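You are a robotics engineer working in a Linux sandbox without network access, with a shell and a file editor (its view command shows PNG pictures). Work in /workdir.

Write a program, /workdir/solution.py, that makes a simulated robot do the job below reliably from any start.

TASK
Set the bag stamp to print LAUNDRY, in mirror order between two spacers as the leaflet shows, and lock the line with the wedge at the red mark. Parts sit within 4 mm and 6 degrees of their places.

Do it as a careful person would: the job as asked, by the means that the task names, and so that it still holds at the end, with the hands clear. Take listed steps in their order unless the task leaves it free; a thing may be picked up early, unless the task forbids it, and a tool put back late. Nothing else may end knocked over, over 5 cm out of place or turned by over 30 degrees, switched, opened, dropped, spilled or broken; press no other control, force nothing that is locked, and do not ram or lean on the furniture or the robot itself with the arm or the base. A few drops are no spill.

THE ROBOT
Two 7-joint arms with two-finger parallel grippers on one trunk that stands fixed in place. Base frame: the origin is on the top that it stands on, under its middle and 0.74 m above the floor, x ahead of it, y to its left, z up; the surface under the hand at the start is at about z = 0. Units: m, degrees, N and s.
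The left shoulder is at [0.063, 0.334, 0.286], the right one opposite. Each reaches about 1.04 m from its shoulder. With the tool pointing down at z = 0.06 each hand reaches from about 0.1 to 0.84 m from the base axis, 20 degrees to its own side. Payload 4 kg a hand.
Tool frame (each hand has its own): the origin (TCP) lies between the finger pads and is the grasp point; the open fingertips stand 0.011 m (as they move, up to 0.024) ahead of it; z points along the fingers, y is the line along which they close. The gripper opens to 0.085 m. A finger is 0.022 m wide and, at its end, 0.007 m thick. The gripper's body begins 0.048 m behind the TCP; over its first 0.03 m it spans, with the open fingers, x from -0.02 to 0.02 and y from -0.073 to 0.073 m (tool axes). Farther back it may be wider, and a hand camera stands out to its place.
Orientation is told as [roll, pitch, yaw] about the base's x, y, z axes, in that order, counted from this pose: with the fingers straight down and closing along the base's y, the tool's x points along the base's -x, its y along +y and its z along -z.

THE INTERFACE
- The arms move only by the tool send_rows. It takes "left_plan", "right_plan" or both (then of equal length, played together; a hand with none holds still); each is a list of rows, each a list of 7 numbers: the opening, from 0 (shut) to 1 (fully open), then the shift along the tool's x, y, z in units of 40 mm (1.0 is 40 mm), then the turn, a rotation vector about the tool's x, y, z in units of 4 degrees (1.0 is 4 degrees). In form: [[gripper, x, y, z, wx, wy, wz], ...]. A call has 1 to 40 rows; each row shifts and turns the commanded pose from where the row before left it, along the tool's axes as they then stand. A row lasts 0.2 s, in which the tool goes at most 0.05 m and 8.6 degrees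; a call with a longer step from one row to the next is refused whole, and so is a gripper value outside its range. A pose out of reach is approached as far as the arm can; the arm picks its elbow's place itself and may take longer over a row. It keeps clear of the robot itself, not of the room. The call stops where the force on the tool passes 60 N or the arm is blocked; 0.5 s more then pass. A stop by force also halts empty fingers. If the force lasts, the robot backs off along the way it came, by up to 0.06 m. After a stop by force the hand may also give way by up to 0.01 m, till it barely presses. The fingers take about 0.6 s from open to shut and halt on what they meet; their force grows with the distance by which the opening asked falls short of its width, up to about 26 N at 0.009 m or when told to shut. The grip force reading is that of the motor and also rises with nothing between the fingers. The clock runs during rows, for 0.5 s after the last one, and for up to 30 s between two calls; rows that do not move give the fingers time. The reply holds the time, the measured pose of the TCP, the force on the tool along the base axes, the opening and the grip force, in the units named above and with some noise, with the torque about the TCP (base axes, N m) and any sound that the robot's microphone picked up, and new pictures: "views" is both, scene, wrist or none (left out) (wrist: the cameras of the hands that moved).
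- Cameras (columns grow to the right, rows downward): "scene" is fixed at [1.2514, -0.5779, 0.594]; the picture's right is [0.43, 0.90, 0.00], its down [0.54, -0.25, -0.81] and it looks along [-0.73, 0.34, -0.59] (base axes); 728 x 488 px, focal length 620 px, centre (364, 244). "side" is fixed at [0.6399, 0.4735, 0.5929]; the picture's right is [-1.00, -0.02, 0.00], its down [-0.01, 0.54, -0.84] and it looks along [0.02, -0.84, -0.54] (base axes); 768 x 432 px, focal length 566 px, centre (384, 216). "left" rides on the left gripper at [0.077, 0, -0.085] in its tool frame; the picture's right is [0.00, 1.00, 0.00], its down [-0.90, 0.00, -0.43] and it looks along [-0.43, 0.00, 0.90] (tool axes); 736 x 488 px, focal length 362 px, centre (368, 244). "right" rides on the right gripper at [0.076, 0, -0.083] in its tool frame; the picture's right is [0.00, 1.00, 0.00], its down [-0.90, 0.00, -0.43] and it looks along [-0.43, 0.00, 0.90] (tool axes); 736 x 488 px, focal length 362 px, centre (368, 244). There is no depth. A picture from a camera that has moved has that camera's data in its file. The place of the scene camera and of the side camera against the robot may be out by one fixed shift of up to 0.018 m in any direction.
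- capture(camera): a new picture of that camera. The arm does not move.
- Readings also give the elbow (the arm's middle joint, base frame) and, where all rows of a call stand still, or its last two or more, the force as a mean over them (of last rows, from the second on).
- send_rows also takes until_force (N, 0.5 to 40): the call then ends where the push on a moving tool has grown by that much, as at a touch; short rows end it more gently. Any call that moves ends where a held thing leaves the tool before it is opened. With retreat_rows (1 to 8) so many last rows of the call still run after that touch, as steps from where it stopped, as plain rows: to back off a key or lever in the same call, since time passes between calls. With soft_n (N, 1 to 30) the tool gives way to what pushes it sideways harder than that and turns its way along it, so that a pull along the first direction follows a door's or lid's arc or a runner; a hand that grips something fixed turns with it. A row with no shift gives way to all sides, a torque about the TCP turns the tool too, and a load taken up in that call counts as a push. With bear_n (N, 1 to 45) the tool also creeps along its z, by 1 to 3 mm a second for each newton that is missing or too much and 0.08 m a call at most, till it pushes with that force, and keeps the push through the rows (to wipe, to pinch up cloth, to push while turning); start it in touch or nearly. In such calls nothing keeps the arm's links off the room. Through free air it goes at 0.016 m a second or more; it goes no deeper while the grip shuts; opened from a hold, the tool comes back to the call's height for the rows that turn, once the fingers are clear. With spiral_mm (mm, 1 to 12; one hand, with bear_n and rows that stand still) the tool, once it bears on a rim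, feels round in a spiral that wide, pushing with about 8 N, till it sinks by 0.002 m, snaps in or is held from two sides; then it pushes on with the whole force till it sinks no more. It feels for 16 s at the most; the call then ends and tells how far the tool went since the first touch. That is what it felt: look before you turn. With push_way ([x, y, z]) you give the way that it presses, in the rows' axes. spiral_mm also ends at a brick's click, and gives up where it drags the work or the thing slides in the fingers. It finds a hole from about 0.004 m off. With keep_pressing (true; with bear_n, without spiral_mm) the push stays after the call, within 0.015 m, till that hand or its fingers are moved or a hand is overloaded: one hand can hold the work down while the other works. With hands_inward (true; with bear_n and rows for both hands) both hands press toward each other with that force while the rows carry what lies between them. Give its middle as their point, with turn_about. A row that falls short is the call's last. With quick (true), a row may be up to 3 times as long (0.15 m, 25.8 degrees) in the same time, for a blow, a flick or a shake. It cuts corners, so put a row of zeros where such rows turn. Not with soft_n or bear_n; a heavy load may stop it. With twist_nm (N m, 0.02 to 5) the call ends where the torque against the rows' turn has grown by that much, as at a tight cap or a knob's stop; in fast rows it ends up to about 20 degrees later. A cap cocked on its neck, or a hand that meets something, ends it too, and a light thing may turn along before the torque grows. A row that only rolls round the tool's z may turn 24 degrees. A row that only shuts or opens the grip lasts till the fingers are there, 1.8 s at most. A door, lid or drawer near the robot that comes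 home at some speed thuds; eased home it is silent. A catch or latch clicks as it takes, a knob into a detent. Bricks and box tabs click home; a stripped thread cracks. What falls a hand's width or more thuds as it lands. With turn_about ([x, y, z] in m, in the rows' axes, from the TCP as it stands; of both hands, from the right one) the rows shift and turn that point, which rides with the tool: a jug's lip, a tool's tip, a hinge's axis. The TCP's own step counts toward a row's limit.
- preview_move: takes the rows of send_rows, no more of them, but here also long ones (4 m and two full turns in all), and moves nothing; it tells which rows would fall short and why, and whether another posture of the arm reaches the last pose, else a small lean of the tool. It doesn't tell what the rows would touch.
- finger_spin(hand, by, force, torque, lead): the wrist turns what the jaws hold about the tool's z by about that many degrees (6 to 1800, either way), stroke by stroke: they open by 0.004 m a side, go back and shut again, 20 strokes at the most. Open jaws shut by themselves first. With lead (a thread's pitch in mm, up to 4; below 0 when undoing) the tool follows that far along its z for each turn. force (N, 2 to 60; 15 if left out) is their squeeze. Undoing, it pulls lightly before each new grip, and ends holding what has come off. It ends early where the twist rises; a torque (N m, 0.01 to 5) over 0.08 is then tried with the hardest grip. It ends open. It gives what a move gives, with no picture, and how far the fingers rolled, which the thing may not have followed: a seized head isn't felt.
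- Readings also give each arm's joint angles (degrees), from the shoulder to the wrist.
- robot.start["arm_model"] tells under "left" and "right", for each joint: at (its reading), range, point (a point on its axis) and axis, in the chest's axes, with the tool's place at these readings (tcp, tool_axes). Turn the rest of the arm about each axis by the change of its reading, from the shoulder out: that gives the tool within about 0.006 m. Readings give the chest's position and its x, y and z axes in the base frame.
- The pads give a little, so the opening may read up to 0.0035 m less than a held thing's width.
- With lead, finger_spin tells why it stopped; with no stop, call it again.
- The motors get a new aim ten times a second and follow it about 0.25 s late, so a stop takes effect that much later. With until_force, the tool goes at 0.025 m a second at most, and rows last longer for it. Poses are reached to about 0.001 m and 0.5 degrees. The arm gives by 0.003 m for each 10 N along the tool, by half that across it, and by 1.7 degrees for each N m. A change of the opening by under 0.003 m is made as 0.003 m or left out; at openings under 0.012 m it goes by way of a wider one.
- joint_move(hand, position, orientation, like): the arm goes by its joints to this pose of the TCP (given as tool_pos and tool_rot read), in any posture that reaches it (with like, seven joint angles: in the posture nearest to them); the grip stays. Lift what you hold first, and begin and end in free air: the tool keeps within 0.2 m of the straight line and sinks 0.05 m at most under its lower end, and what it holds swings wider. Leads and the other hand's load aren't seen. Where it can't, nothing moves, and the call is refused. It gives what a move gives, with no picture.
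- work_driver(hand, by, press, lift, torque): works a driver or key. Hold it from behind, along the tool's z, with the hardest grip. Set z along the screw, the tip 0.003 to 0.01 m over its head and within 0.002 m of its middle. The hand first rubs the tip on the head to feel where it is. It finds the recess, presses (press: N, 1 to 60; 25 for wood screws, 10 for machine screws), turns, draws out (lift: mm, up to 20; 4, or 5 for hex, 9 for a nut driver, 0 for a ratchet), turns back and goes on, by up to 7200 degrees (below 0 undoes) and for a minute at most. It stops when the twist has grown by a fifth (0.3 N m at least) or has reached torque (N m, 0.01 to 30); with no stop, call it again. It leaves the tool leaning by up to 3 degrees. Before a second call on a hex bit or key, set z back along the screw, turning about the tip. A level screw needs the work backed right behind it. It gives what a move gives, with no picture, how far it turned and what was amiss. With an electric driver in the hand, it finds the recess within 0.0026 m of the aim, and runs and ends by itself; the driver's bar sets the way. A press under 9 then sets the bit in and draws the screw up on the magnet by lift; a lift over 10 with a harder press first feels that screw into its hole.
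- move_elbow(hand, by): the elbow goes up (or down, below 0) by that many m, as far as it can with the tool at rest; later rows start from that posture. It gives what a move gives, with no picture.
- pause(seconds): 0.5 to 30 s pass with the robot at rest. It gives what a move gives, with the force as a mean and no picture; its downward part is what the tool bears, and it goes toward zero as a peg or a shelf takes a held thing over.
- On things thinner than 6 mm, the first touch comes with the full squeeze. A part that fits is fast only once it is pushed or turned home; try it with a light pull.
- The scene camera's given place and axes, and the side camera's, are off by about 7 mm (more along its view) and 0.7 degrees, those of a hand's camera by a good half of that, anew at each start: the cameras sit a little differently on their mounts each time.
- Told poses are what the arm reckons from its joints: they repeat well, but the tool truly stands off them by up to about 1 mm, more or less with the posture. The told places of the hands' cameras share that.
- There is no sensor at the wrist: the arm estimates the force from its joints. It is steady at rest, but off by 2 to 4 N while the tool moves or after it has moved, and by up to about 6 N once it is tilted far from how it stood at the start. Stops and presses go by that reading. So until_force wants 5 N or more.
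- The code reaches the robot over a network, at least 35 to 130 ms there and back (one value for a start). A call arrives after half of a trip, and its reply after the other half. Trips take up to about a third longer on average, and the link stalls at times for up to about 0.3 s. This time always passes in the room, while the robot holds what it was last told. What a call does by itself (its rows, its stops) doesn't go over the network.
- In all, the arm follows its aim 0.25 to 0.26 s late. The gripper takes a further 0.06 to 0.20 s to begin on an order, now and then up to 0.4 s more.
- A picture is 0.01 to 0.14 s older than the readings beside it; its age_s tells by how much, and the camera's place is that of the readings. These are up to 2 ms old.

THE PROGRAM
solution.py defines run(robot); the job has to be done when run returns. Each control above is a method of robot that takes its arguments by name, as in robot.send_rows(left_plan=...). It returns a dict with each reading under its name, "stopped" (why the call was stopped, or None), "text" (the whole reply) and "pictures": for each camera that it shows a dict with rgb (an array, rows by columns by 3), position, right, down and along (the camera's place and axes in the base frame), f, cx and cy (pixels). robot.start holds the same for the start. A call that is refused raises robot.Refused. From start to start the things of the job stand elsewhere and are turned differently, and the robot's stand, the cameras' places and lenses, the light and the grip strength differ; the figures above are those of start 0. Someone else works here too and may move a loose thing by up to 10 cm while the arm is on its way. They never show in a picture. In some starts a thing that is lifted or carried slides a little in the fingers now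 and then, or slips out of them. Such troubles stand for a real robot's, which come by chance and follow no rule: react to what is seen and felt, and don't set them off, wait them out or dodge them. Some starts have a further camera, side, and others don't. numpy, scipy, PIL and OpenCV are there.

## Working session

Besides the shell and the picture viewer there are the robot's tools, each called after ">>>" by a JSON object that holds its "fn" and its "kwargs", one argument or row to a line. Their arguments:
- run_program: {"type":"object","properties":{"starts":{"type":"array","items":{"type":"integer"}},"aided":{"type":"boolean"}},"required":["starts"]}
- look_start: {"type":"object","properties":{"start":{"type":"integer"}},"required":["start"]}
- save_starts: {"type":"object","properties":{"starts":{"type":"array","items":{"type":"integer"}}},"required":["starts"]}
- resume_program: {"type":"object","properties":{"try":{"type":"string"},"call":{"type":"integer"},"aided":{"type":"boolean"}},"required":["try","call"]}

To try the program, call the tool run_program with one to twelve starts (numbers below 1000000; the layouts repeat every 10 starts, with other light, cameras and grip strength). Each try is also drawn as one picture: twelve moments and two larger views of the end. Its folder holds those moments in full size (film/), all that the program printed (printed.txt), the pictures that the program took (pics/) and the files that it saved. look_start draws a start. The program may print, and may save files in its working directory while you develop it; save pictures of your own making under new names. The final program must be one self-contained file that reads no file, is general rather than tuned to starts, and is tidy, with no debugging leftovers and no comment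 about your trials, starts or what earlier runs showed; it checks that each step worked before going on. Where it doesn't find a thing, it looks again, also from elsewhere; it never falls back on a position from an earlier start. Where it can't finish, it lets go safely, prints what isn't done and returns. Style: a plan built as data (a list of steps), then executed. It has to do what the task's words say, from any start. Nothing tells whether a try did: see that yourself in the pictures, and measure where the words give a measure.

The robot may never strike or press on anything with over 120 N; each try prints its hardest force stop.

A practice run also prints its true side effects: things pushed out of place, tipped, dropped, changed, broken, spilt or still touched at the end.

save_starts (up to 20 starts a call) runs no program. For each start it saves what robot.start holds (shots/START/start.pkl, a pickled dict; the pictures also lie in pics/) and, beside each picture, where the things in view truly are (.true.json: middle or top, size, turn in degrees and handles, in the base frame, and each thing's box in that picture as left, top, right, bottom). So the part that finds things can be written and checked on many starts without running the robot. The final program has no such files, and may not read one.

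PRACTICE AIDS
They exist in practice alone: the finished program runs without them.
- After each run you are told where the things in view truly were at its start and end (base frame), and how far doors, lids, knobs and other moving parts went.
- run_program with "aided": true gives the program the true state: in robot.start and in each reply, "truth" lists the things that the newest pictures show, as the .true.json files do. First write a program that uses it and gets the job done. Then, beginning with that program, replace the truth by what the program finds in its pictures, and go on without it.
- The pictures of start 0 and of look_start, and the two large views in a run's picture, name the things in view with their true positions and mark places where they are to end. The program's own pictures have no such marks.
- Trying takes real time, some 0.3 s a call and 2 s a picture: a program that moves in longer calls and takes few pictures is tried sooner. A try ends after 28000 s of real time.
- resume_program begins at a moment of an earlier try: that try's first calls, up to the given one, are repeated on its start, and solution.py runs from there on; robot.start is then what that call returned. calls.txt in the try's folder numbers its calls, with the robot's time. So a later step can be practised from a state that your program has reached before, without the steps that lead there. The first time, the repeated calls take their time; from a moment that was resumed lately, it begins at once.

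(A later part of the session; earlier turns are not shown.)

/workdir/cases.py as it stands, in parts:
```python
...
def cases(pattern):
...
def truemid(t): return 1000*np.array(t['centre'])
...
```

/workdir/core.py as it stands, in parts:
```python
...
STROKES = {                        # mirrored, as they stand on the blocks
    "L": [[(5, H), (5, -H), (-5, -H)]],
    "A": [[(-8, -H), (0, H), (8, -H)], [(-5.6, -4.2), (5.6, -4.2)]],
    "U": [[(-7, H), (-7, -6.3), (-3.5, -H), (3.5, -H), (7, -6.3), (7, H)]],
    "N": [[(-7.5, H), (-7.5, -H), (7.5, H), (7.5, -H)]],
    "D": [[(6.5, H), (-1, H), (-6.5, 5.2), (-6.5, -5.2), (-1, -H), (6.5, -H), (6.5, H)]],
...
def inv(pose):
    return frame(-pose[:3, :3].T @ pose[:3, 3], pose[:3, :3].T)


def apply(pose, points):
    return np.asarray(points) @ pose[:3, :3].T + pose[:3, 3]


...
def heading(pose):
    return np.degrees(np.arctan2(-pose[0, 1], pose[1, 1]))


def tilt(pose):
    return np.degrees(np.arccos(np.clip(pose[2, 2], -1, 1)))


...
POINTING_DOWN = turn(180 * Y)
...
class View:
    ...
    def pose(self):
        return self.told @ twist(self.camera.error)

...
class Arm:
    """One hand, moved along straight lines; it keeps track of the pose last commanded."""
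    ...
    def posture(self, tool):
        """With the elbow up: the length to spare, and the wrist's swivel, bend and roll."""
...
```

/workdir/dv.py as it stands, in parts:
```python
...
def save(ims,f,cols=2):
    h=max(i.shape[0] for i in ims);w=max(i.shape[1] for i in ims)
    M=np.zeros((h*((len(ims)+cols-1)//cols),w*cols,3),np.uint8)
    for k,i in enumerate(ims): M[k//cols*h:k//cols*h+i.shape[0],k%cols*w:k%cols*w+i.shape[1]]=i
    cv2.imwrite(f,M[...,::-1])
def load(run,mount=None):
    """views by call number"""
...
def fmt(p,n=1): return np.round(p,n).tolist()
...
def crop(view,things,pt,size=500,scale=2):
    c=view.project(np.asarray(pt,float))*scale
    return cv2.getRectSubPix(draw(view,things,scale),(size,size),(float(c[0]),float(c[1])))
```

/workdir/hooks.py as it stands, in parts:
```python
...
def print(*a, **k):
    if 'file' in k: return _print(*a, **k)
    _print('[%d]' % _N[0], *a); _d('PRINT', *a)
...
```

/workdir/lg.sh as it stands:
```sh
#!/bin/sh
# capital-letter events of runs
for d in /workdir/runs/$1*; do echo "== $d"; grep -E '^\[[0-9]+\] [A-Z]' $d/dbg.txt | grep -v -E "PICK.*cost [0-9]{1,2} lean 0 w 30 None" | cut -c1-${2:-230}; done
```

>>> {"fn": "run_program", "kwargs": {
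  "starts": [120,121,122,123,124,125,126,127],
  "aided": true
}}

```text
start 120: the program ran to its end; ended at 160 s after 107 calls; force stops 0; side effects: none; picture: runs/012_start120/film.png
truly, at the start (base frame, m): stamp chase middle [0.55, -0.392, 0.011], turned -22.0 degrees; spacer block middle [0.477, -0.029, 0.011], turned 73.0 degrees; letter y block middle [0.77, -0.418, 0.014], turned -40.0 degrees; letter r block middle [0.71, -0.228, 0.014], turned -7.0 degrees; letter d block middle [0.359, -0.216, 0.014], turned -103.0 degrees; letter n block middle [0.843, -0.449, 0.014], turned 130.0 degrees; letter u block middle [0.451, -0.25, 0.014], turned 107.0 degrees; letter a block middle [0.423, -0.297, 0.014], turned 45.0 degrees; letter l block middle [0.807, -0.342, 0.014], turned -131.0 degrees; spacer block middle [0.462, -0.087, 0.011], turned 20.0 degrees; locking wedge middle [0.69, -0.344, 0.012], turned -141.0 degrees; leaflet middle [0.378, -0.549, 0.133], turned 131.0 degrees; letter p block middle [0.496, -0.149, 0.014], turned 135.0 degrees; leaflet middle [0.218, -0.743, 0.133], turned -45.0 degrees; teal t-shirt middle [0.126, 0.14, 0.025], its own corners (two of the hem, then the upper outer ends) [[0.145, 0.192, 0.006], [0.127, 0.133, 0.005], [0.059, 0.161, 0.004], [0.238, 0.09, 0.005]], the middle of its top edge [0.119, 0.083, 0.005], 22% lying open
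truly, at the end (base frame, m): stamp chase middle [0.55, -0.392, 0.011], turned -22.0 degrees; spacer block middle [0.447, -0.421, 0.011], turned 89.0 degrees; letter y block middle [0.77, -0.418, 0.014], turned -40.0 degrees; letter r block middle [0.71, -0.228, 0.014], turned -7.0 degrees; letter d block middle [0.359, -0.216, 0.014], turned -103.0 degrees; letter n block middle [0.843, -0.449, 0.014], turned 130.0 degrees; letter u block middle [0.451, -0.25, 0.014], turned 107.0 degrees; letter a block middle [0.523, -0.38, 0.026], turned 68.0 degrees; letter l block middle [0.807, -0.342, 0.014], turned -131.0 degrees; spacer block middle [0.607, -0.425, 0.025], turned 68.0 degrees; locking wedge middle [0.69, -0.344, 0.012], turned -141.0 degrees; leaflet middle [0.378, -0.549, 0.133], turned 131.0 degrees; letter t block middle [0.657, -0.31, 0.014], turned -45.0 degrees; letter p block middle [0.496, -0.149, 0.014], turned 135.0 degrees; letter v block middle [0.734, -0.281, 0.014], turned 135.0 degrees; leaflet middle [0.218, -0.743, 0.133], turned -45.0 degrees
[104] The stamp is set to print LAUNDRY and locked.

start 121: the program ran to its end; ended at 314 s after 230 calls; force stops 0; side effects: none; picture: runs/012_start121/film.png
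truly, at the start (base frame, m): stamp chase middle [0.505, -0.309, 0.011], turned 113.0 degrees; spacer block middle [0.611, -0.165, 0.011], turned 62.0 degrees; letter y block middle [0.345, -0.208, 0.014], turned -121.0 degrees; letter r block middle [0.815, -0.471, 0.014], turned -31.0 degrees; letter d block middle [0.565, -0.099, 0.014], turned 168.0 degrees; letter n block middle [0.763, -0.334, 0.014], turned -26.0 degrees; letter u block middle [0.617, -0.232, 0.014], turned 16.0 degrees; letter a block middle [0.707, -0.391, 0.014], turned 24.0 degrees; letter l block middle [0.688, -0.497, 0.014], turned -16.0 degrees; spacer block middle [0.595, -0.439, 0.011], turned 4.0 degrees; locking wedge middle [0.415, -0.133, 0.012], turned 153.0 degrees; leaflet middle [0.354, -0.564, 0.133], turned 135.0 degrees; letter p block middle [0.496, -0.149, 0.014], turned 135.0 degrees; letter t block middle [0.657, -0.31, 0.014], turned -45.0 degrees; letter v block middle [0.734, -0.281, 0.014], turned 135.0 degrees; leaflet middle [0.218, -0.743, 0.133], turned -45.0 degrees
truly, at the end (base frame, m): stamp chase middle [0.505, -0.309, 0.011], turned 113.0 degrees; spacer block middle [0.54, -0.392, 0.021], turned 113.0 degrees; letter y block middle [0.532, -0.374, 0.024], turned 113.0 degrees; letter r block middle [0.524, -0.353, 0.024], turned 113.0 degrees; letter d block middle [0.512, -0.315, 0.027], turned 23.0 degrees; letter n block middle [0.763, -0.334, 0.014], turned -26.0 degrees; letter u block middle [0.617, -0.232, 0.014], turned 16.0 degrees; letter a block middle [0.45, -0.491, 0.014], turned -134.0 degrees; letter l block middle [0.688, -0.497, 0.014], turned -16.0 degrees; spacer block middle [0.485, -0.255, 0.017], turned 22.0 degrees;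 locking wedge middle [0.487, -0.293, 0.023], turned 23.0 degrees; leaflet middle [0.354, -0.564, 0.133], turned 135.0 degrees; letter t block middle [0.657, -0.31, 0.014], turned -45.0 degrees; letter p block middle [0.496, -0.149, 0.014], turned 135.0 degrees; letter v block middle [0.734, -0.281, 0.014], turned 135.0 degrees; teal t-shirt middle [0.126, 0.14, 0.025], its own corners (two of the hem, then the upper outer ends) [[0.145, 0.192, 0.006], [0.127, 0.133, 0.005], [0.059, 0.161, 0.004], [0.238, 0.09, 0.005]], the middle of its top edge [0.119, 0.083, 0.005], 22% lying open
[59] Looking again: the Y is not where it was.
[227] The stamp is set to print LAUNDRY and locked.

start 122: the program ran to its end; ended at 205 s after 129 calls; force stops 0; side effects: none; picture: runs/012_start122/film.png
truly, at the start (base frame, m): stamp chase middle [0.438, -0.28, 0.011], turned -84.0 degrees; spacer block middle [0.516, -0.021, 0.011], turned -26.0 degrees; letter y block middle [0.676, -0.466, 0.014], turned 132.0 degrees; letter r block middle [0.819, -0.364, 0.014], turned 173.0 degrees; letter d block middle [0.324, -0.125, 0.014], turned -172.0 degrees; letter n block middle [0.797, -0.3, 0.014], turned -127.0 degrees; letter u block middle [0.434, -0.076, 0.014], turned -126.0 degrees; letter a block middle [0.534, -0.075, 0.014], turned 26.0 degrees; letter l block middle [0.723, -0.389, 0.014], turned -179.0 degrees; spacer block middle [0.603, -0.123, 0.011], turned -109.0 degrees; locking wedge middle [0.609, -0.183, 0.012], turned 70.0 degrees; leaflet middle [0.333, -0.527, 0.133], turned 129.0 degrees; letter p block middle [0.496, -0.149, 0.014], turned 135.0 degrees; letter t block middle [0.657, -0.31, 0.014], turned -45.0 degrees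; leaflet middle [0.218, -0.743, 0.133], turned -45.0 degrees; letter v block middle [0.734, -0.281, 0.014], turned 135.0 degrees
truly, at the end (base frame, m): stamp chase middle [0.438, -0.28, 0.011], turned -84.0 degrees; spacer block middle [0.446, -0.318, 0.023], turned 6.0 degrees; letter y block middle [0.676, -0.466, 0.014], turned 132.0 degrees; letter r block middle [0.819, -0.364, 0.014], turned 173.0 degrees; letter d block middle [0.324, -0.125, 0.014], turned -172.0 degrees; letter n block middle [0.797, -0.3, 0.014], turned -127.0 degrees; letter u block middle [0.438, -0.254, 0.029], turned 110.0 degrees; letter a block middle [0.534, -0.075, 0.014], turned 26.0 degrees; letter l block middle [0.723, -0.389, 0.014], turned -179.0 degrees; spacer block middle [0.433, -0.204, 0.017], turned -127.0 degrees; locking wedge middle [0.339, -0.3, 0.005], turned 77.0 degrees; letter p block middle [0.496, -0.149, 0.014], turned 135.0 degrees; letter t block middle [0.657, -0.31, 0.014], turned -45.0 degrees; leaflet middle [0.333, -0.527, 0.133], turned 129.0 degrees; letter v block middle [0.734, -0.281, 0.014], turned 135.0 degrees; teal t-shirt middle [0.126, 0.14, 0.025], its own corners (two of the hem, then the upper outer ends) [[0.145, 0.192, 0.006], [0.127, 0.133, 0.005], [0.059, 0.161, 0.004], [0.238, 0.09, 0.005]], the middle of its top edge [0.119, 0.083, 0.005], 22% lying open
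[126] The stamp is set to print LAUNDRY and locked.

start 123: the program ran to its end; ended at 296 s after 201 calls; force stops 0; side effects: none; picture: runs/012_start123/film.png
truly, at the start (base frame, m): stamp chase middle [0.469, -0.278, 0.011], turned 157.0 degrees; spacer block middle [0.513, -0.047, 0.011], turned 134.0 degrees; letter y block middle [0.399, -0.119, 0.014], turned -169.0 degrees; letter r block middle [0.798, -0.299, 0.014], turned 117.0 degrees; letter d block middle [0.638, -0.133, 0.014], turned 68.0 degrees; letter n block middle [0.72, -0.404, 0.014], turned 57.0 degrees; letter u block middle [0.477, 0.013, 0.014], turned -150.0 degrees; letter a block middle [0.635, -0.365, 0.014], turned -60.0 degrees; letter l block middle [0.674, -0.189, 0.014], turned -28.0 degrees; spacer block middle [0.485, -0.085, 0.011], turned -140.0 degrees; locking wedge middle [0.567, -0.388, 0.012], turned 128.0 degrees; leaflet middle [0.378, -0.51, 0.133], turned 126.0 degrees; letter t block middle [0.657, -0.31, 0.014], turned -45.0 degrees; letter p block middle [0.496, -0.149, 0.014], turned 135.0 degrees; letter v block middle [0.734, -0.281, 0.014], turned 135.0 degrees
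truly, at the end (base frame, m): stamp chase middle [0.469, -0.278, 0.011], turned 157.0 degrees; spacer block middle [0.452, -0.266, 0.024], turned 67.0 degrees; letter y block middle [0.534, -0.305, 0.024], turned 157.0 degrees; letter r block middle [0.513, -0.296, 0.024], turned 157.0 degrees; letter d block middle [0.638, -0.133, 0.014], turned 68.0 degrees; letter n block middle [0.493, -0.221, 0.012], turned 103.0 degrees; letter u block middle [0.477, 0.013, 0.014], turned -150.0 degrees; letter a block middle [0.395, -0.249, 0.029], turned 163.0 degrees; letter l block middle [0.674, -0.189, 0.014], turned -28.0 degrees; spacer block middle [0.552, -0.312, 0.021], turned 157.0 degrees; locking wedge middle [0.464, -0.387, 0.005], turned 128.0 degrees; letter p block middle [0.496, -0.149, 0.014], turned 135.0 degrees; leaflet middle [0.378, -0.51, 0.133], turned 126.0 degrees; letter t block middle [0.657, -0.31, 0.014], turned -45.0 degrees; letter v block middle [0.734, -0.281, 0.014], turned 135.0 degrees; teal t-shirt middle [0.126, 0.14, 0.025], its own corners (two of the hem, then the upper outer ends) [[0.145, 0.192, 0.006], [0.127, 0.133, 0.005], [0.059, 0.161, 0.004], [0.238, 0.09, 0.005]], the middle of its top edge [0.119, 0.083, 0.005], 22% lying open
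[145] the hand was stopped on its way, or lost what it held
[198] The stamp is set to print LAUNDRY and locked.

start 124: the program ran to its end; ended at 195 s after 131 calls; force stops 0; side effects: none; picture: runs/012_start124/film.png
truly, at the start (base frame, m): stamp chase middle [0.487, -0.291, 0.011], turned -58.0 degrees; spacer block middle [0.621, -0.133, 0.011], turned -34.0 degrees; letter y block middle [0.679, -0.441, 0.014], turned -25.0 degrees; letter r block middle [0.773, -0.248, 0.014], turned -138.0 degrees; letter d block middle [0.519, -0.077, 0.014], turned 85.0 degrees; letter n block middle [0.643, -0.396, 0.014], turned 45.0 degrees; letter u block middle [0.376, -0.182, 0.014], turned 63.0 degrees; letter a block middle [0.697, -0.383, 0.014], turned 26.0 degrees; letter l block middle [0.767, -0.412, 0.014], turned 96.0 degrees; spacer block middle [0.349, -0.131, 0.011], turned -4.0 degrees; locking wedge middle [0.579, -0.414, 0.012], turned 7.0 degrees; leaflet middle [0.376, -0.5, 0.133], turned 139.0 degrees; letter p block middle [0.496, -0.149, 0.014], turned 135.0 degrees; leaflet middle [0.218, -0.743, 0.133], turned -45.0 degrees; letter t block middle [0.657, -0.31, 0.014], turned -45.0 degrees; letter v block middle [0.734, -0.281, 0.014], turned 135.0 degrees
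truly, at the end (base frame, m): stamp chase middle [0.487, -0.291, 0.011], turned -58.0 degrees; spacer block middle [0.494, -0.306, 0.025], turned 3.0 degrees; letter y block middle [0.679, -0.441, 0.014], turned -25.0 degrees; letter r block middle [0.773, -0.248, 0.014], turned -138.0 degrees; letter d block middle [0.519, -0.077, 0.014], turned 85.0 degrees; letter n block middle [0.521, -0.34, 0.027], turned -143.0 degrees; letter u block middle [0.376, -0.182, 0.014], turned 63.0 degrees; letter a block middle [0.697, -0.383, 0.014], turned 26.0 degrees; letter l block middle [0.767, -0.412, 0.014], turned 96.0 degrees; spacer block middle [0.466, -0.265, 0.022], turned -142.0 degrees; locking wedge middle [0.432, -0.24, 0.033], turned -54.0 degrees; leaflet middle [0.376, -0.5, 0.133], turned 139.0 degrees; letter t block middle [0.657, -0.31, 0.014], turned -45.0 degrees; letter p block middle [0.496, -0.149, 0.014], turned 135.0 degrees; letter v block middle [0.734, -0.281, 0.014], turned 135.0 degrees; teal t-shirt middle [0.126, 0.14, 0.025], its own corners (two of the hem, then the upper outer ends) [[0.145, 0.192, 0.006], [0.127, 0.133, 0.005], [0.059, 0.161, 0.004], [0.238, 0.09, 0.005]], the middle of its top edge [0.119, 0.083, 0.005], 22% lying open
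[128] The stamp is set to print LAUNDRY and locked.

start 125: the program ran to its end; ended at 330 s after 231 calls; force stops 0; side effects: none; picture: runs/012_start125/film.png
truly, at the start (base frame, m): stamp chase middle [0.467, -0.316, 0.011], turned 163.0 degrees; spacer block middle [0.363, -0.08, 0.011], turned 73.0 degrees; letter y block middle [0.46, -0.115, 0.014], turned -23.0 degrees; letter r block middle [0.898, -0.458, 0.014], turned 47.0 degrees; letter d block middle [0.445, -0.033, 0.014], turned -125.0 degrees; letter n block middle [0.688, -0.362, 0.014], turned 88.0 degrees; letter u block middle [0.502, -0.085, 0.014], turned 68.0 degrees; letter a block middle [0.608, -0.124, 0.014], turned 134.0 degrees; letter l block middle [0.754, -0.497, 0.014], turned 35.0 degrees; spacer block middle [0.796, -0.309, 0.011], turned -13.0 degrees; locking wedge middle [0.326, -0.245, 0.012], turned 55.0 degrees; leaflet middle [0.371, -0.55, 0.133], turned 143.0 degrees; leaflet middle [0.218, -0.743, 0.133], turned -45.0 degrees; letter p block middle [0.496, -0.149, 0.014], turned 135.0 degrees; letter t block middle [0.657, -0.31, 0.014], turned -45.0 degrees
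truly, at the end (base frame, m): stamp chase middle [0.467, -0.316, 0.011], turned 163.0 degrees; spacer block middle [0.553, -0.343, 0.021], turned -17.0 degrees; letter y block middle [0.534, -0.337, 0.024], turned 163.0 degrees; letter r block middle [0.512, -0.331, 0.024], turned 163.0 degrees; letter d block middle [0.445, -0.033, 0.014], turned -125.0 degrees; letter n block middle [0.664, -0.388, 0.014], turned 86.0 degrees; letter u block middle [0.502, -0.085, 0.014], turned 68.0 degrees; letter a block middle [0.482, -0.323, 0.028], turned -89.0 degrees; letter l block middle [0.754, -0.497, 0.014], turned 35.0 degrees; spacer block middle [0.796, -0.309, 0.011], turned -13.0 degrees; locking wedge middle [0.451, -0.302, 0.022], turned -107.0 degrees; letter t block middle [0.657, -0.31, 0.014], turned -45.0 degrees; letter p block middle [0.491, -0.145, 0.014], turned 136.0 degrees; letter v block middle [0.734, -0.281, 0.014], turned 135.0 degrees; leaflet middle [0.371, -0.55, 0.133], turned 143.0 degrees; teal t-shirt middle [0.126, 0.14, 0.025], its own corners (two of the hem, then the upper outer ends) [[0.145, 0.192, 0.006], [0.127, 0.133, 0.005], [0.059, 0.161, 0.004], [0.238, 0.09, 0.005]], the middle of its top edge [0.119, 0.083, 0.005], 22% lying open
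[41] Looking again: the fingers missed the spacer.
[121] Looking again: the R does not lie as it was set down.
[228] The stamp is set to print LAUNDRY and locked.

start 126: the program ran to its end; ended at 309 s after 230 calls; force stops 0; side effects: none; picture: runs/012_start126/film.png
truly, at the start (base frame, m): stamp chase middle [0.481, -0.325, 0.011], turned -84.0 degrees; spacer block middle [0.349, -0.253, 0.011], turned 154.0 degrees; letter y block middle [0.811, -0.45, 0.014], turned -140.0 degrees; letter r block middle [0.676, -0.382, 0.014], turned -6.0 degrees; letter d block middle [0.392, -0.136, 0.014], turned -121.0 degrees; letter n block middle [0.591, -0.433, 0.014], turned -127.0 degrees; letter u block middle [0.64, -0.214, 0.014], turned -64.0 degrees; letter a block middle [0.684, -0.17, 0.014], turned 12.0 degrees; letter l block middle [0.698, -0.446, 0.014], turned 89.0 degrees; spacer block middle [0.453, -0.057, 0.011], turned 23.0 degrees; locking wedge middle [0.569, -0.091, 0.012], turned 20.0 degrees; leaflet middle [0.364, -0.538, 0.133], turned 134.0 degrees; leaflet middle [0.219, -0.743, 0.133], turned -45.0 degrees; letter p block middle [0.496, -0.149, 0.014], turned 135.0 degrees
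truly, at the end (base frame, m): stamp chase middle [0.481, -0.325, 0.011], turned -84.0 degrees; spacer block middle [0.485, -0.378, 0.017], turned -83.0 degrees; letter y block middle [0.474, -0.255, 0.024], turned -84.0 degrees; letter r block middle [0.476, -0.277, 0.024], turned -84.0 degrees; letter d block middle [0.392, -0.136, 0.014], turned -121.0 degrees; letter n block middle [0.48, -0.34, 0.026], turned 10.0 degrees; letter u block middle [0.458, -0.154, 0.011], turned 92.0 degrees; letter a block middle [0.684, -0.17, 0.014], turned 12.0 degrees; letter l block middle [0.698, -0.446, 0.014], turned 89.0 degrees; spacer block middle [0.472, -0.235, 0.021], turned -84.0 degrees; locking wedge middle [0.486, -0.41, 0.028], turned -17.0 degrees; letter p block middle [0.508, -0.129, 0.014], turned 111.0 degrees; letter t block middle [0.657, -0.31, 0.014], turned -45.0 degrees; leaflet middle [0.364, -0.538, 0.133], turned 134.0 degrees; letter v block middle [0.734, -0.281, 0.014], turned 135.0 degrees; teal t-shirt middle [0.126, 0.14, 0.025], its own corners (two of the hem, then the upper outer ends) [[0.145, 0.192, 0.006], [0.127, 0.133, 0.005], [0.059, 0.161, 0.004], [0.238, 0.09, 0.005]], the middle of its top edge [0.119, 0.083, 0.005], 22% lying open
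[227] The stamp is set to print LAUNDRY and locked.

start 127: the program ran to its end; ended at 40 s after 45 calls; force stops 0; side effects: none; picture: runs/012_start127/film.png
truly, at the start (base frame, m): stamp chase middle [0.505, -0.331, 0.011], turned 146.0 degrees; spacer block middle [0.541, -0.057, 0.011], turned 94.0 degrees; letter y block middle [0.652, -0.223, 0.014], turned -176.0 degrees; letter r block middle [0.724, -0.236, 0.014], turned 132.0 degrees; letter d block middle [0.385, -0.147, 0.014], turned 11.0 degrees; letter n block middle [0.716, -0.403, 0.014], turned 104.0 degrees; letter u block middle [0.597, -0.162, 0.014], turned 29.0 degrees; letter a block middle [0.615, -0.291, 0.014], turned 123.0 degrees; letter l block middle [0.559, -0.115, 0.014], turned 33.0 degrees; spacer block middle [0.3, -0.189, 0.011], turned 79.0 degrees; locking wedge middle [0.42, -0.056, 0.012], turned 126.0 degrees; leaflet middle [0.404, -0.548, 0.133], turned 139.0 degrees; letter p block middle [0.496, -0.149, 0.014], turned 135.0 degrees; letter t block middle [0.657, -0.31, 0.014], turned -45.0 degrees; teal t-shirt middle [0.126, 0.14, 0.025], its own corners (two of the hem, then the upper outer ends) [[0.145, 0.192, 0.006], [0.127, 0.133, 0.005], [0.059, 0.161, 0.004], [0.238, 0.09, 0.005]], the middle of its top edge [0.119, 0.083, 0.005], 22% lying open; letter v block middle [0.734, -0.281, 0.014], turned 135.0 degrees
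truly, at the end (base frame, m): stamp chase middle [0.505, -0.331, 0.011], turned 146.0 degrees; spacer block middle [0.541, -0.057, 0.011], turned 94.0 degrees; letter y block middle [0.652, -0.223, 0.014], turned -176.0 degrees; letter r block middle [0.724, -0.236, 0.014], turned 132.0 degrees; letter d block middle [0.385, -0.147, 0.014], turned 11.0 degrees; letter n block middle [0.716, -0.403, 0.014], turned 104.0 degrees; letter u block middle [0.597, -0.162, 0.014], turned 29.0 degrees; letter a block middle [0.615, -0.291, 0.014], turned 123.0 degrees; letter l block middle [0.559, -0.115, 0.014], turned 33.0 degrees; spacer block middle [0.3, -0.189, 0.011], turned 79.0 degrees; locking wedge middle [0.42, -0.056, 0.012], turned 126.0 degrees; leaflet middle [0.404, -0.548, 0.133], turned 139.0 degrees; letter t block middle [0.657, -0.31, 0.014], turned -45.0 degrees; letter p block middle [0.496, -0.149, 0.014], turned 135.0 degrees; letter v block middle [0.734, -0.281, 0.014], turned 135.0 degrees; teal t-shirt middle [0.126, 0.14, 0.025], its own corners (two of the hem, then the upper outer ends) [[0.145, 0.192, 0.006], [0.127, 0.133, 0.005], [0.059, 0.161, 0.004], [0.238, 0.09, 0.005]], the middle of its top edge [0.119, 0.083, 0.005], 22% lying open
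[6] Looking again: the hand did not get to where it was sent.
[10] Looking again: the hand did not get to where it was sent.
[14] Looking again: the hand did not get to where it was sent.
[18] Looking again: the hand did not get to where it was sent.
[22] Looking again: the hand did not get to where it was sent.
[26] Looking again: the hand did not get to where it was sent.
[30] Looking again: the hand did not get to where it was sent.
[34] Looking again: the hand did not get to where it was sent.
[38] Looking again: the hand did not get to where it was sent.
[42] Looking again: the hand did not get to where it was sent.
[42] Stopped: 10 attempts did not work. Not done: find the kit, drops.
```

```bash
cd /workdir && python - <<'E'
from dv import *
V,st,log=load('012_start127')
print({k:v for k,v in st.items() if k not in('pictures','arm_model','text','truth')})
for n,(name,kw,r) in enumerate(log[:11],1):
    print(n,name,{k:(len(v) if isinstance(v,list) else v) for k,v in kw.items()},r.get('t'),r.get('right_tool_pos'),r.get('right_tool_rot'),r.get('right_joint angles'),r.get('right_elbow'),r.get('stopped'))
print(log[5][2]['text'][:1800])
E
./lg.sh 012_start125 200 | grep -v -E "UNFIRM|HOLD"
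```

```text
{'stopped': None, 't': 0.0, 'left_tool_pos': [0.4558, 0.0582, 0.2726], 'left_tool_rot': [0.0, 0.0, 0.0], 'left_contact_force': [0.0, 0.0, 0.0], 'left_ft_torque': [0.0, 0.0, 0.0], 'left_grip_width': 0.0851, 'left_gripper_force': 0.1, 'left_joint angles': [21.8, 26.5, -19.8, 80.2, 9.0, 74.8, 138.0], 'left_elbow': [0.235, 0.2661, 0.663], 'right_tool_pos': [0.4217, -0.3432, 0.3187], 'right_tool_rot': [0.0, 0.0, -0.1], 'right_contact_force': [0.0, 0.0, 0.0], 'right_ft_torque': [0.0, 0.0, 0.0], 'right_grip_width': 0.0851, 'right_gripper_force': 0.0, 'right_joint angles': [-58.1, 35.9, -94.3, 94.4, 35.8, 88.9, 141.9], 'right_elbow': [0.177, -0.5408, 0.6299], 'chest position': [-0.0002, 0.0001, 0.2857], 'chest axes': [[1.0, 0.0004, 0.0], [-0.0004, 1.0, 0.0], [0.0, 0.0, 1.0]]}
1 send_rows {'left_plan': 2} 1.0 [0.4217, -0.3432, 0.3187] [0.0, 0.0, -0.1] [-58.0, 35.9, -94.3, 94.4, 35.8, 88.9, 141.9] [0.177, -0.5408, 0.6299] None
2 send_rows {'right_plan': 1} 1.8 [0.4222, -0.3436, 0.3305] [0.0, -0.1, -0.1] [-58.2, 35.3, -94.9, 92.7, 35.2, 90.5, 142.6] [0.1751, -0.539, 0.6331] None
3 move_elbow {'hand': 'right', 'by': np.float64(0.06314584381153987)} 3.7 [0.4217, -0.3433, 0.33] [0.0, 0.0, -0.1] [-51.7, 16.1, -63.7, 92.9, 14.6, 80.1, 166.3] [0.122, -0.4229, 0.692] None
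4 send_rows {'left_plan': 8} 6.0 [0.4217, -0.3434, 0.33] [0.0, 0.0, -0.1] [-51.8, 16.2, -63.8, 92.9, 14.7, 80.1, 166.3] [0.122, -0.4229, 0.692] None
5 send_rows {'right_plan': 12} 8.1 [0.5188, -0.3874, 0.307] [0.0, -0.2, 43.0] [-41.7, 65.5, -115.3, 78.4, 68.3, 117.5, 175.3] [0.335, -0.5942, 0.465] None
6 move_elbow {'hand': 'right', 'by': np.float64(0.19150270108493064)} 9.0 [0.5186, -0.3872, 0.3074] [-0.1, -0.1, 43.0] [-41.7, 65.4, -115.2, 78.5, 68.3, 117.4, 175.2] [0.334, -0.593, 0.466] None
7 send_rows {'right_plan': 1} 9.8 [0.5186, -0.3872, 0.3074] [-0.1, -0.1, 43.0] [-41.7, 65.4, -115.2, 78.5, 68.2, 117.4, 175.2] [0.334, -0.593, 0.466] None
8 send_rows {'right_plan': 1} 10.5 [0.5186, -0.3872, 0.3074] [-0.1, -0.1, 43.0] [-41.7, 65.4, -115.2, 78.5, 68.2, 117.4, 175.2] [0.334, -0.593, 0.466] None
9 send_rows {'right_plan': 5} 11.3 [0.5186, -0.3871, 0.3063] [-0.1, -0.1, 43.5] [-41.7, 65.5, -115.2, 78.6, 68.3, 117.4, 175.6] [0.3351, -0.594, 0.4649] None
10 move_elbow {'hand': 'right', 'by': np.float64(0.1916464089830084)} 12.2 [0.5186, -0.3871, 0.3064] [-0.1, -0.1, 43.5] [-41.7, 65.5, -115.2, 78.6, 68.3, 117.4, 175.6] [0.3351, -0.594, 0.4649] None
11 send_rows {'right_plan': 1} 12.9 [0.5186, -0.3871, 0.3064] [-0.1, -0.1, 43.5] [-41.7, 65.5, -115.2, 78.6, 68.3, 117.4, 175.6] [0.3351, -0.594, 0.4649] None
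t: 9.0
left_tool_pos: [0.3996, 0.3003, 0.3294]
left_tool_rot: [0.0, 0.0, 0.0]
left_contact_force: [1.2, -1.7, -1.1]
left_ft_torque: [0.3, 0.21, -0.07]
left_grip_width: 0.0851
left_gripper_force: 0.0
left_joint angles: [-7.6, 5.1, -13.6, 97.2, 1.2, 77.9, 173.8]
left_elbow: [0.0948, 0.34, 0.7049]
right_tool_pos: [0.5186, -0.3872, 0.3074]
right_tool_rot: [-0.1, -0.1, 43.0]
right_contact_force: [-0.6, 1.1, -1.9]
right_ft_torque: [-0.46, 0.01, 0.2]
right_grip_width: 0.0851
right_gripper_force: 0.1
right_joint angles: [-41.7, 65.4, -115.2, 78.5, 68.3, 117.4, 175.2]
right_elbow: [0.334, -0.593, 0.466]
right hand out of reach, approached as far as the arm can: row 1
chest position: [-0.0002, 0.0001, 0.2857]
chest axes: [[1.0, 0.0, 0.0], [0.0, 1.0, 0.0], [0.0, 0.0, 1.0]]
== /workdir/runs/012_start125
[22] TAKE 6 missing [] new [('spacer', [795.0, -309.0, 11.0], 0, 0.9, 'TRUE-est [1.1, -0.2, 0.0] tilt 0/0'), ('spacer', [362.0, -81.0, 11.0], 0, 0.89, 'TRUE-est [1.0, 0.6, -0.0] tilt 0/0'), ('wedge', 
[34] TAKE 4 missing [] new [] cpu 0
[41] PRINT Looking again: the fingers missed the spacer.
[55] CONFIRM spacer False [0.0, 0.0, 0.0, 0.0, 0.0, 0.0] 0.06 TRUE-est [-46.3, -66.9, 0.0] tilt 0/0
[55] TAKE 4 missing [] new [('spacer', [315.0, -147.0, 11.0], 0, 0.81, 'TRUE-est [0.5, 0.2, 0.0] tilt 0/0')] cpu 1
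[104] PICK R [897.0, -458.0, 12.0] tilt 0 cost 67 lean 40 w 20 ([638.0, -222.0, 0.0], 0) [51.0, -43.0, 41.0, 108.0]
[117] FEEL [-3.5, -0.5, -2.9, 0.1, 0.1, -0.0] [-2.8, -0.7, 1.4]
[121] CONFIRM R False [0.0, 0.0, 0.0, 0.0, 0.0, 0.0] 0.05 TRUE-est [-2.5, 1.4, 0.5] tilt 0/0
[121] PRINT Looking again: the R does not lie as it was set down.
[136] TAKE 4 missing [] new [] cpu 0
[228] PRINT The stamp is set to print LAUNDRY and locked.
```

>>> {"fn": "save_starts", "kwargs": {
  "starts": [200,201,202,203,204,205,206,207,208,209,210,211,212,213,214,215,216,217,218,219]
}}

```text
shots/200: start.pkl, pics/000_scene.true.json, pics/000_right.true.json, pics/000_left.true.json, pics/000_side.true.json
shots/201: start.pkl, pics/000_scene.true.json, pics/000_right.true.json, pics/000_left.true.json, pics/000_side.true.json
shots/202: start.pkl, pics/000_scene.true.json, pics/000_right.true.json, pics/000_left.true.json, pics/000_side.true.json
shots/203: start.pkl, pics/000_scene.true.json, pics/000_right.true.json, pics/000_left.true.json, pics/000_side.true.json
start 204: the simulator could not run this start; take another
shots/205: start.pkl, pics/000_scene.true.json, pics/000_right.true.json, pics/000_left.true.json, pics/000_side.true.json
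shots/206: start.pkl, pics/000_scene.true.json, pics/000_right.true.json, pics/000_left.true.json, pics/000_side.true.json
shots/207: start.pkl, pics/000_scene.true.json, pics/000_right.true.json, pics/000_left.true.json, pics/000_side.true.json
shots/208: start.pkl, pics/000_scene.true.json, pics/000_right.true.json, pics/000_left.true.json, pics/000_side.true.json
shots/209: start.pkl, pics/000_scene.true.json, pics/000_right.true.json, pics/000_left.true.json, pics/000_side.true.json
shots/210: start.pkl, pics/000_scene.true.json, pics/000_right.true.json, pics/000_left.true.json, pics/000_side.true.json
shots/211: start.pkl, pics/000_scene.true.json, pics/000_right.true.json, pics/000_left.true.json, pics/000_side.true.json
shots/212: start.pkl, pics/000_scene.true.json, pics/000_right.true.json, pics/000_left.true.json, pics/000_side.true.json
shots/213: start.pkl, pics/000_scene.true.json, pics/000_right.true.json, pics/000_left.true.json, pics/000_side.true.json
shots/214: start.pkl, pics/000_scene.true.json, pics/000_right.true.json, pics/000_left.true.json, pics/000_side.true.json
shots/215: start.pkl, pics/000_scene.true.json, pics/000_right.true.json, pics/000_left.true.json, pics/000_side.true.json
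shots/216: start.pkl, pics/000_scene.true.json, pics/000_right.true.json, pics/000_left.true.json, pics/000_side.true.json
shots/217: start.pkl, pics/000_scene.true.json, pics/000_right.true.json, pics/000_left.true.json, pics/000_side.true.json
shots/218: start.pkl, pics/000_scene.true.json, pics/000_right.true.json, pics/000_left.true.json, pics/000_side.true.json
shots/219: start.pkl, pics/000_scene.true.json, pics/000_right.true.json, pics/000_left.true.json, pics/000_side.true.json
```

>>> {"fn": "save_starts", "kwargs": {
  "starts": [220,221,222,223,224,225,226,227,228,229,230,231,232,233,234,235,236,237,238,239]
}}

```text
shots/220: start.pkl, pics/000_scene.true.json, pics/000_right.true.json, pics/000_left.true.json, pics/000_side.true.json
shots/221: start.pkl, pics/000_scene.true.json, pics/000_right.true.json, pics/000_left.true.json, pics/000_side.true.json
shots/222: start.pkl, pics/000_scene.true.json, pics/000_right.true.json, pics/000_left.true.json, pics/000_side.true.json
shots/223: start.pkl, pics/000_scene.true.json, pics/000_right.true.json, pics/000_left.true.json, pics/000_side.true.json
shots/224: start.pkl, pics/000_scene.true.json, pics/000_right.true.json, pics/000_left.true.json, pics/000_side.true.json
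shots/225: start.pkl, pics/000_scene.true.json, pics/000_right.true.json, pics/000_left.true.json, pics/000_side.true.json
shots/226: start.pkl, pics/000_scene.true.json, pics/000_right.true.json, pics/000_left.true.json, pics/000_side.true.json
shots/227: start.pkl, pics/000_scene.true.json, pics/000_right.true.json, pics/000_left.true.json, pics/000_side.true.json
shots/228: start.pkl, pics/000_scene.true.json, pics/000_right.true.json, pics/000_left.true.json, pics/000_side.true.json
shots/229: start.pkl, pics/000_scene.true.json, pics/000_right.true.json, pics/000_left.true.json, pics/000_side.true.json
shots/230: start.pkl, pics/000_scene.true.json, pics/000_right.true.json, pics/000_left.true.json, pics/000_side.true.json
shots/231: start.pkl, pics/000_scene.true.json, pics/000_right.true.json, pics/000_left.true.json, pics/000_side.true.json
shots/232: start.pkl, pics/000_scene.true.json, pics/000_right.true.json, pics/000_left.true.json, pics/000_side.true.json
shots/233: start.pkl, pics/000_scene.true.json, pics/000_right.true.json, pics/000_left.true.json, pics/000_side.true.json
shots/234: start.pkl, pics/000_scene.true.json, pics/000_right.true.json, pics/000_left.true.json, pics/000_side.true.json
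shots/235: start.pkl, pics/000_scene.true.json, pics/000_right.true.json, pics/000_left.true.json, pics/000_side.true.json
shots/236: start.pkl, pics/000_scene.true.json, pics/000_right.true.json, pics/000_left.true.json, pics/000_side.true.json
shots/237: start.pkl, pics/000_scene.true.json, pics/000_right.true.json, pics/000_left.true.json, pics/000_side.true.json
shots/238: start.pkl, pics/000_scene.true.json, pics/000_right.true.json, pics/000_left.true.json, pics/000_side.true.json
shots/239: start.pkl, pics/000_scene.true.json, pics/000_right.true.json, pics/000_left.true.json, pics/000_side.true.json
```

```bash
cd /workdir && cat > t_k.py <<'E'
from dv import *
class R: pass
S={int(d.split('/')[-2]):pickle.load(open(d,'rb')) for d in glob.glob('shots/*/start.pkl')}
for d in glob.glob('runs/01*/rec.pkl'): S[int(d.split('start')[1].split('/')[0])]=pickle.load(open(d,'rb'))[0]
rows=[]
for s in sorted(S):
    r=R(); r.start=S[s]; a=Arm(r,'right'); l=Arm(r,'left')
    rows.append(np.r_[s,a.position,heading(a.pose),tilt(a.pose@POINTING_DOWN),S[s]['right_joint angles'],a.posture(a.pose)[3],l.position,heading(l.pose),S[s]['left_joint angles'],l.posture(l.pose)[3]])
rows=np.array(rows); np.set_printoptions(linewidth=200,suppress=True,precision=0)
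print(len(rows)); print(rows.min(0)); print(rows.max(0))
odd=(np.abs(rows[:,12]-rows[:,13])>100)|(np.abs(rows[:,24]-rows[:,25])>100)
print(rows[odd]); print(); print(rows[np.argsort(-np.abs(rows[:,8]))[:6]])
print(S[0]['arm_model']['right']['range'])
E
python t_k.py
```

```text
77
[   0.  225. -766.  239.   -0.    0. -138.  -37.  -96.   76.  -35.   68. -154. -178.  371.  -87.  241.   -0.   16.   18.  -34.   25.  -24.   68. -141. -151.]
[ 239.  539. -302.  349.    0.    0.  113.   42.   96.  105.   41.   95.  146.  175.  577.  468.  349.    0.   54.   50.   54.   90.   24.  104.  146.  163.]
[[   0.  454. -600. ...   68.  128. -132.]
 [   1.  430. -456. ...   95.  143. -143.]
 [   2.  383. -448. ...   69.  136. -134.]
 ...
 [ 237.  433. -454. ...   72.  132. -136.]
 [ 238.  415. -352. ...  100.  144. -144.]
 [ 239.  444. -443. ...   90.  140. -147.]]

[[ 227.  423. -342.  285.   -0.    0.  -56.   42.  -96.   99.   41.   87.  136. -178.  374.   41.  279.   -0.   38.   18.   -6.   90.    2.   72.  135. -137.]
 [   2.  383. -448.  349.    0.    0.   51.   19.   96.   96.  -19.   86. -134. -160.  376.    8.  254.    0.   48.   22.    3.   89.   -1.   69.  136. -134.]
 [ 127.  422. -343.  319.   -0.    0.  -58.   36.  -94.   94.   36.   89.  142. -178.  456.   58.  273.   -0.   22.   26.  -20.   80.    9.   75.  138. -146.]
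 [   7.  417. -418.  291.    0.    0.   46.   24.   84.  101.  -24.   78. -137. -166.  543.   13.  328.   -0.   30.   39.   -9.   46.    6.   94.  144. -147.]
 [  19.  428. -388.  250.   -0.    0.   48.   29.   84.  105.  -30.   74. -135. -171.  458.   34.  252.   -0.   31.   28.   -9.   80.    4.   72.  140. -143.]
 [ 236.  427. -421.  281.    0.    0.   43.   25.   82.  100.  -26.   77. -136. -166.  543.  -26.  324.   -0.   36.   43.    0.   39.   -0.   98.  144. -144.]]
[[-175.0, 175.0], [-126.0, 126.0], [-175.0, 175.0], [2.0, 145.0], [-175.0, 175.0], [-117.0, 117.0], [-175.0, 175.0]]
```

```bash
cd /workdir && python - <<'E'
import pickle
s=pickle.load(open('shots/0/start.pkl','rb'))
for side in('left','right'):
    m=s['arm_model'][side]; print(side,m['axis'][6],m['tool_axes'],m['at'])
E
cat > t_l.py <<'E'
from cases import *
ims=[];seen=set()
for name,k,vs,s,centre,radius,t in cases('012'):
    key=(name[:7],k,tuple(np.round(t['centre'],2)))
    if key in seen or k in STROKES or (t['tilt']<5 and t['foot_top_z'][0]<.002): continue
    seen.add(key); print(name,k,t['tilt'],t['foot_top_z'],fmt(apply(inv(s.chase.pose),truemid(t)),0))
    for v in vs[:4:2]: ims.append(crop(v,[],truemid(t),200,2))
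save(ims,'v/a.png',6)
E
python t_l.py
```

```text
left [-0.0004, -0.0004, -1.0] [[-1.0, 0.0, 0.0004], [0.0, 1.0, -0.0004], [-0.0004, -0.0004, -1.0]] [39.39, 25.54, -12.18, 86.56, 5.57, 68.5, 127.55]
right [-0.0001, 0.0002, 1.0] [[-1.0, 0.0009, -0.0001], [0.0009, 1.0, -0.0002], [0.0001, -0.0002, -1.0]] [-19.61, 25.02, 23.1, 81.42, -9.86, 75.54, -136.83]
012_120@58 spacer 80 [0.01, 0.04] [65.0, -10.0, 25.0]
012_120@82 spacer 180 [0.0, 0.022] [-84.0, -66.0, 11.0]
012_121@158 spacer 90 [0.01, 0.024] [58.0, -2.0, 17.0]
012_121@182 wedge 78 [0.009, 0.038] [18.0, 11.0, 24.0]
012_121@205 wedge 86 [0.009, 0.036] [22.0, 11.0, 23.0]
012_122@56 spacer 90 [0.01, 0.024] [-76.0, 4.0, 17.0]
012_122@79 wedge 0 [0.021, 0.045] [35.0, -21.0, 33.0]
012_122@102 spacer 104 [0.01, 0.037] [38.0, 4.0, 23.0]
012_122@102 wedge 90 [0.0, 0.01] [9.0, -100.0, 5.0]
012_123@136 spacer 79 [0.01, 0.037] [20.0, -4.0, 23.0]
012_123@173 wedge 90 [0.0, 0.01] [-37.0, 103.0, 5.0]
012_124@57 spacer 125 [0.01, 0.034] [-32.0, -4.0, 22.0]
012_124@80 wedge 0 [0.021, 0.045] [-71.0, -19.0, 33.0]
012_124@105 spacer 90 [0.01, 0.04] [17.0, -1.0, 25.0]
012_125@183 wedge 103 [0.01, 0.036] [5.0, -9.0, 23.0]
012_125@206 wedge 73 [0.009, 0.036] [20.0, -9.0, 22.0]
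012_126@157 spacer 90 [0.01, 0.024] [54.0, -1.0, 17.0]
012_126@182 wedge 153 [0.01, 0.046] [86.0, -3.0, 28.0]Traceback (most recent call last):
  File "/workdir/cases.py", line 7, in cases
    run=d.split('/')[-1]; V,st,log,snap=loadrun(run); site=None
                                        ~~~~~~~^^^^^
  File "/workdir/dv.py", line 58, in loadrun
    cam=next(iter(V.values())).camera; cam.error,cam.table_warmth=snap[-1][-2:]
        ~~~~^^^^^^^^^^^^^^^^^^
StopIteration

The above exception was the direct cause of the following exception:

Traceback (most recent call last):
  File "/workdir/t_l.py", line 3, in <module>
    for name,k,vs,s,centre,radius,t in cases('012'):
                                       ~~~~~^^^^^^^
RuntimeError: generator raised StopIteration
```

View /workdir/v/a.png

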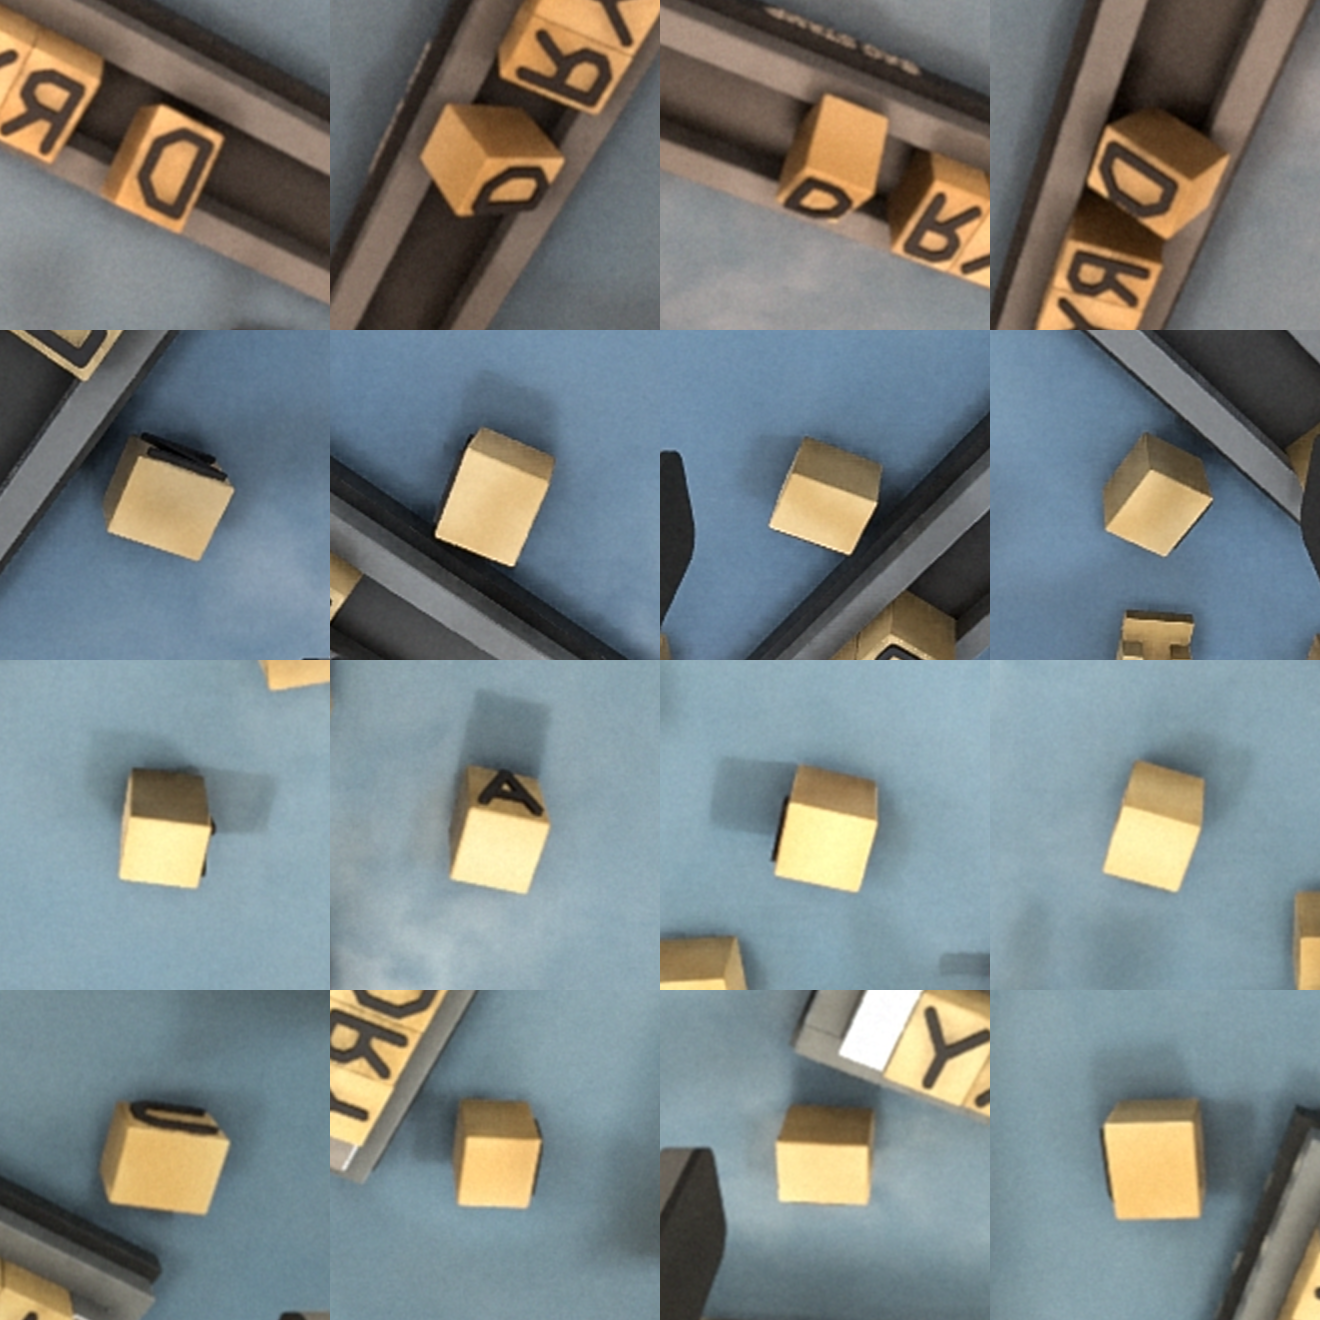

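```bash
cd /workdir && mv runs/012_start127 runs/x012_start127 && python t_l.py >/dev/null && python -c "
import cv2; print(cv2.imread('v/a.png').shape)"
```

```text
(1200, 1200, 3)
```

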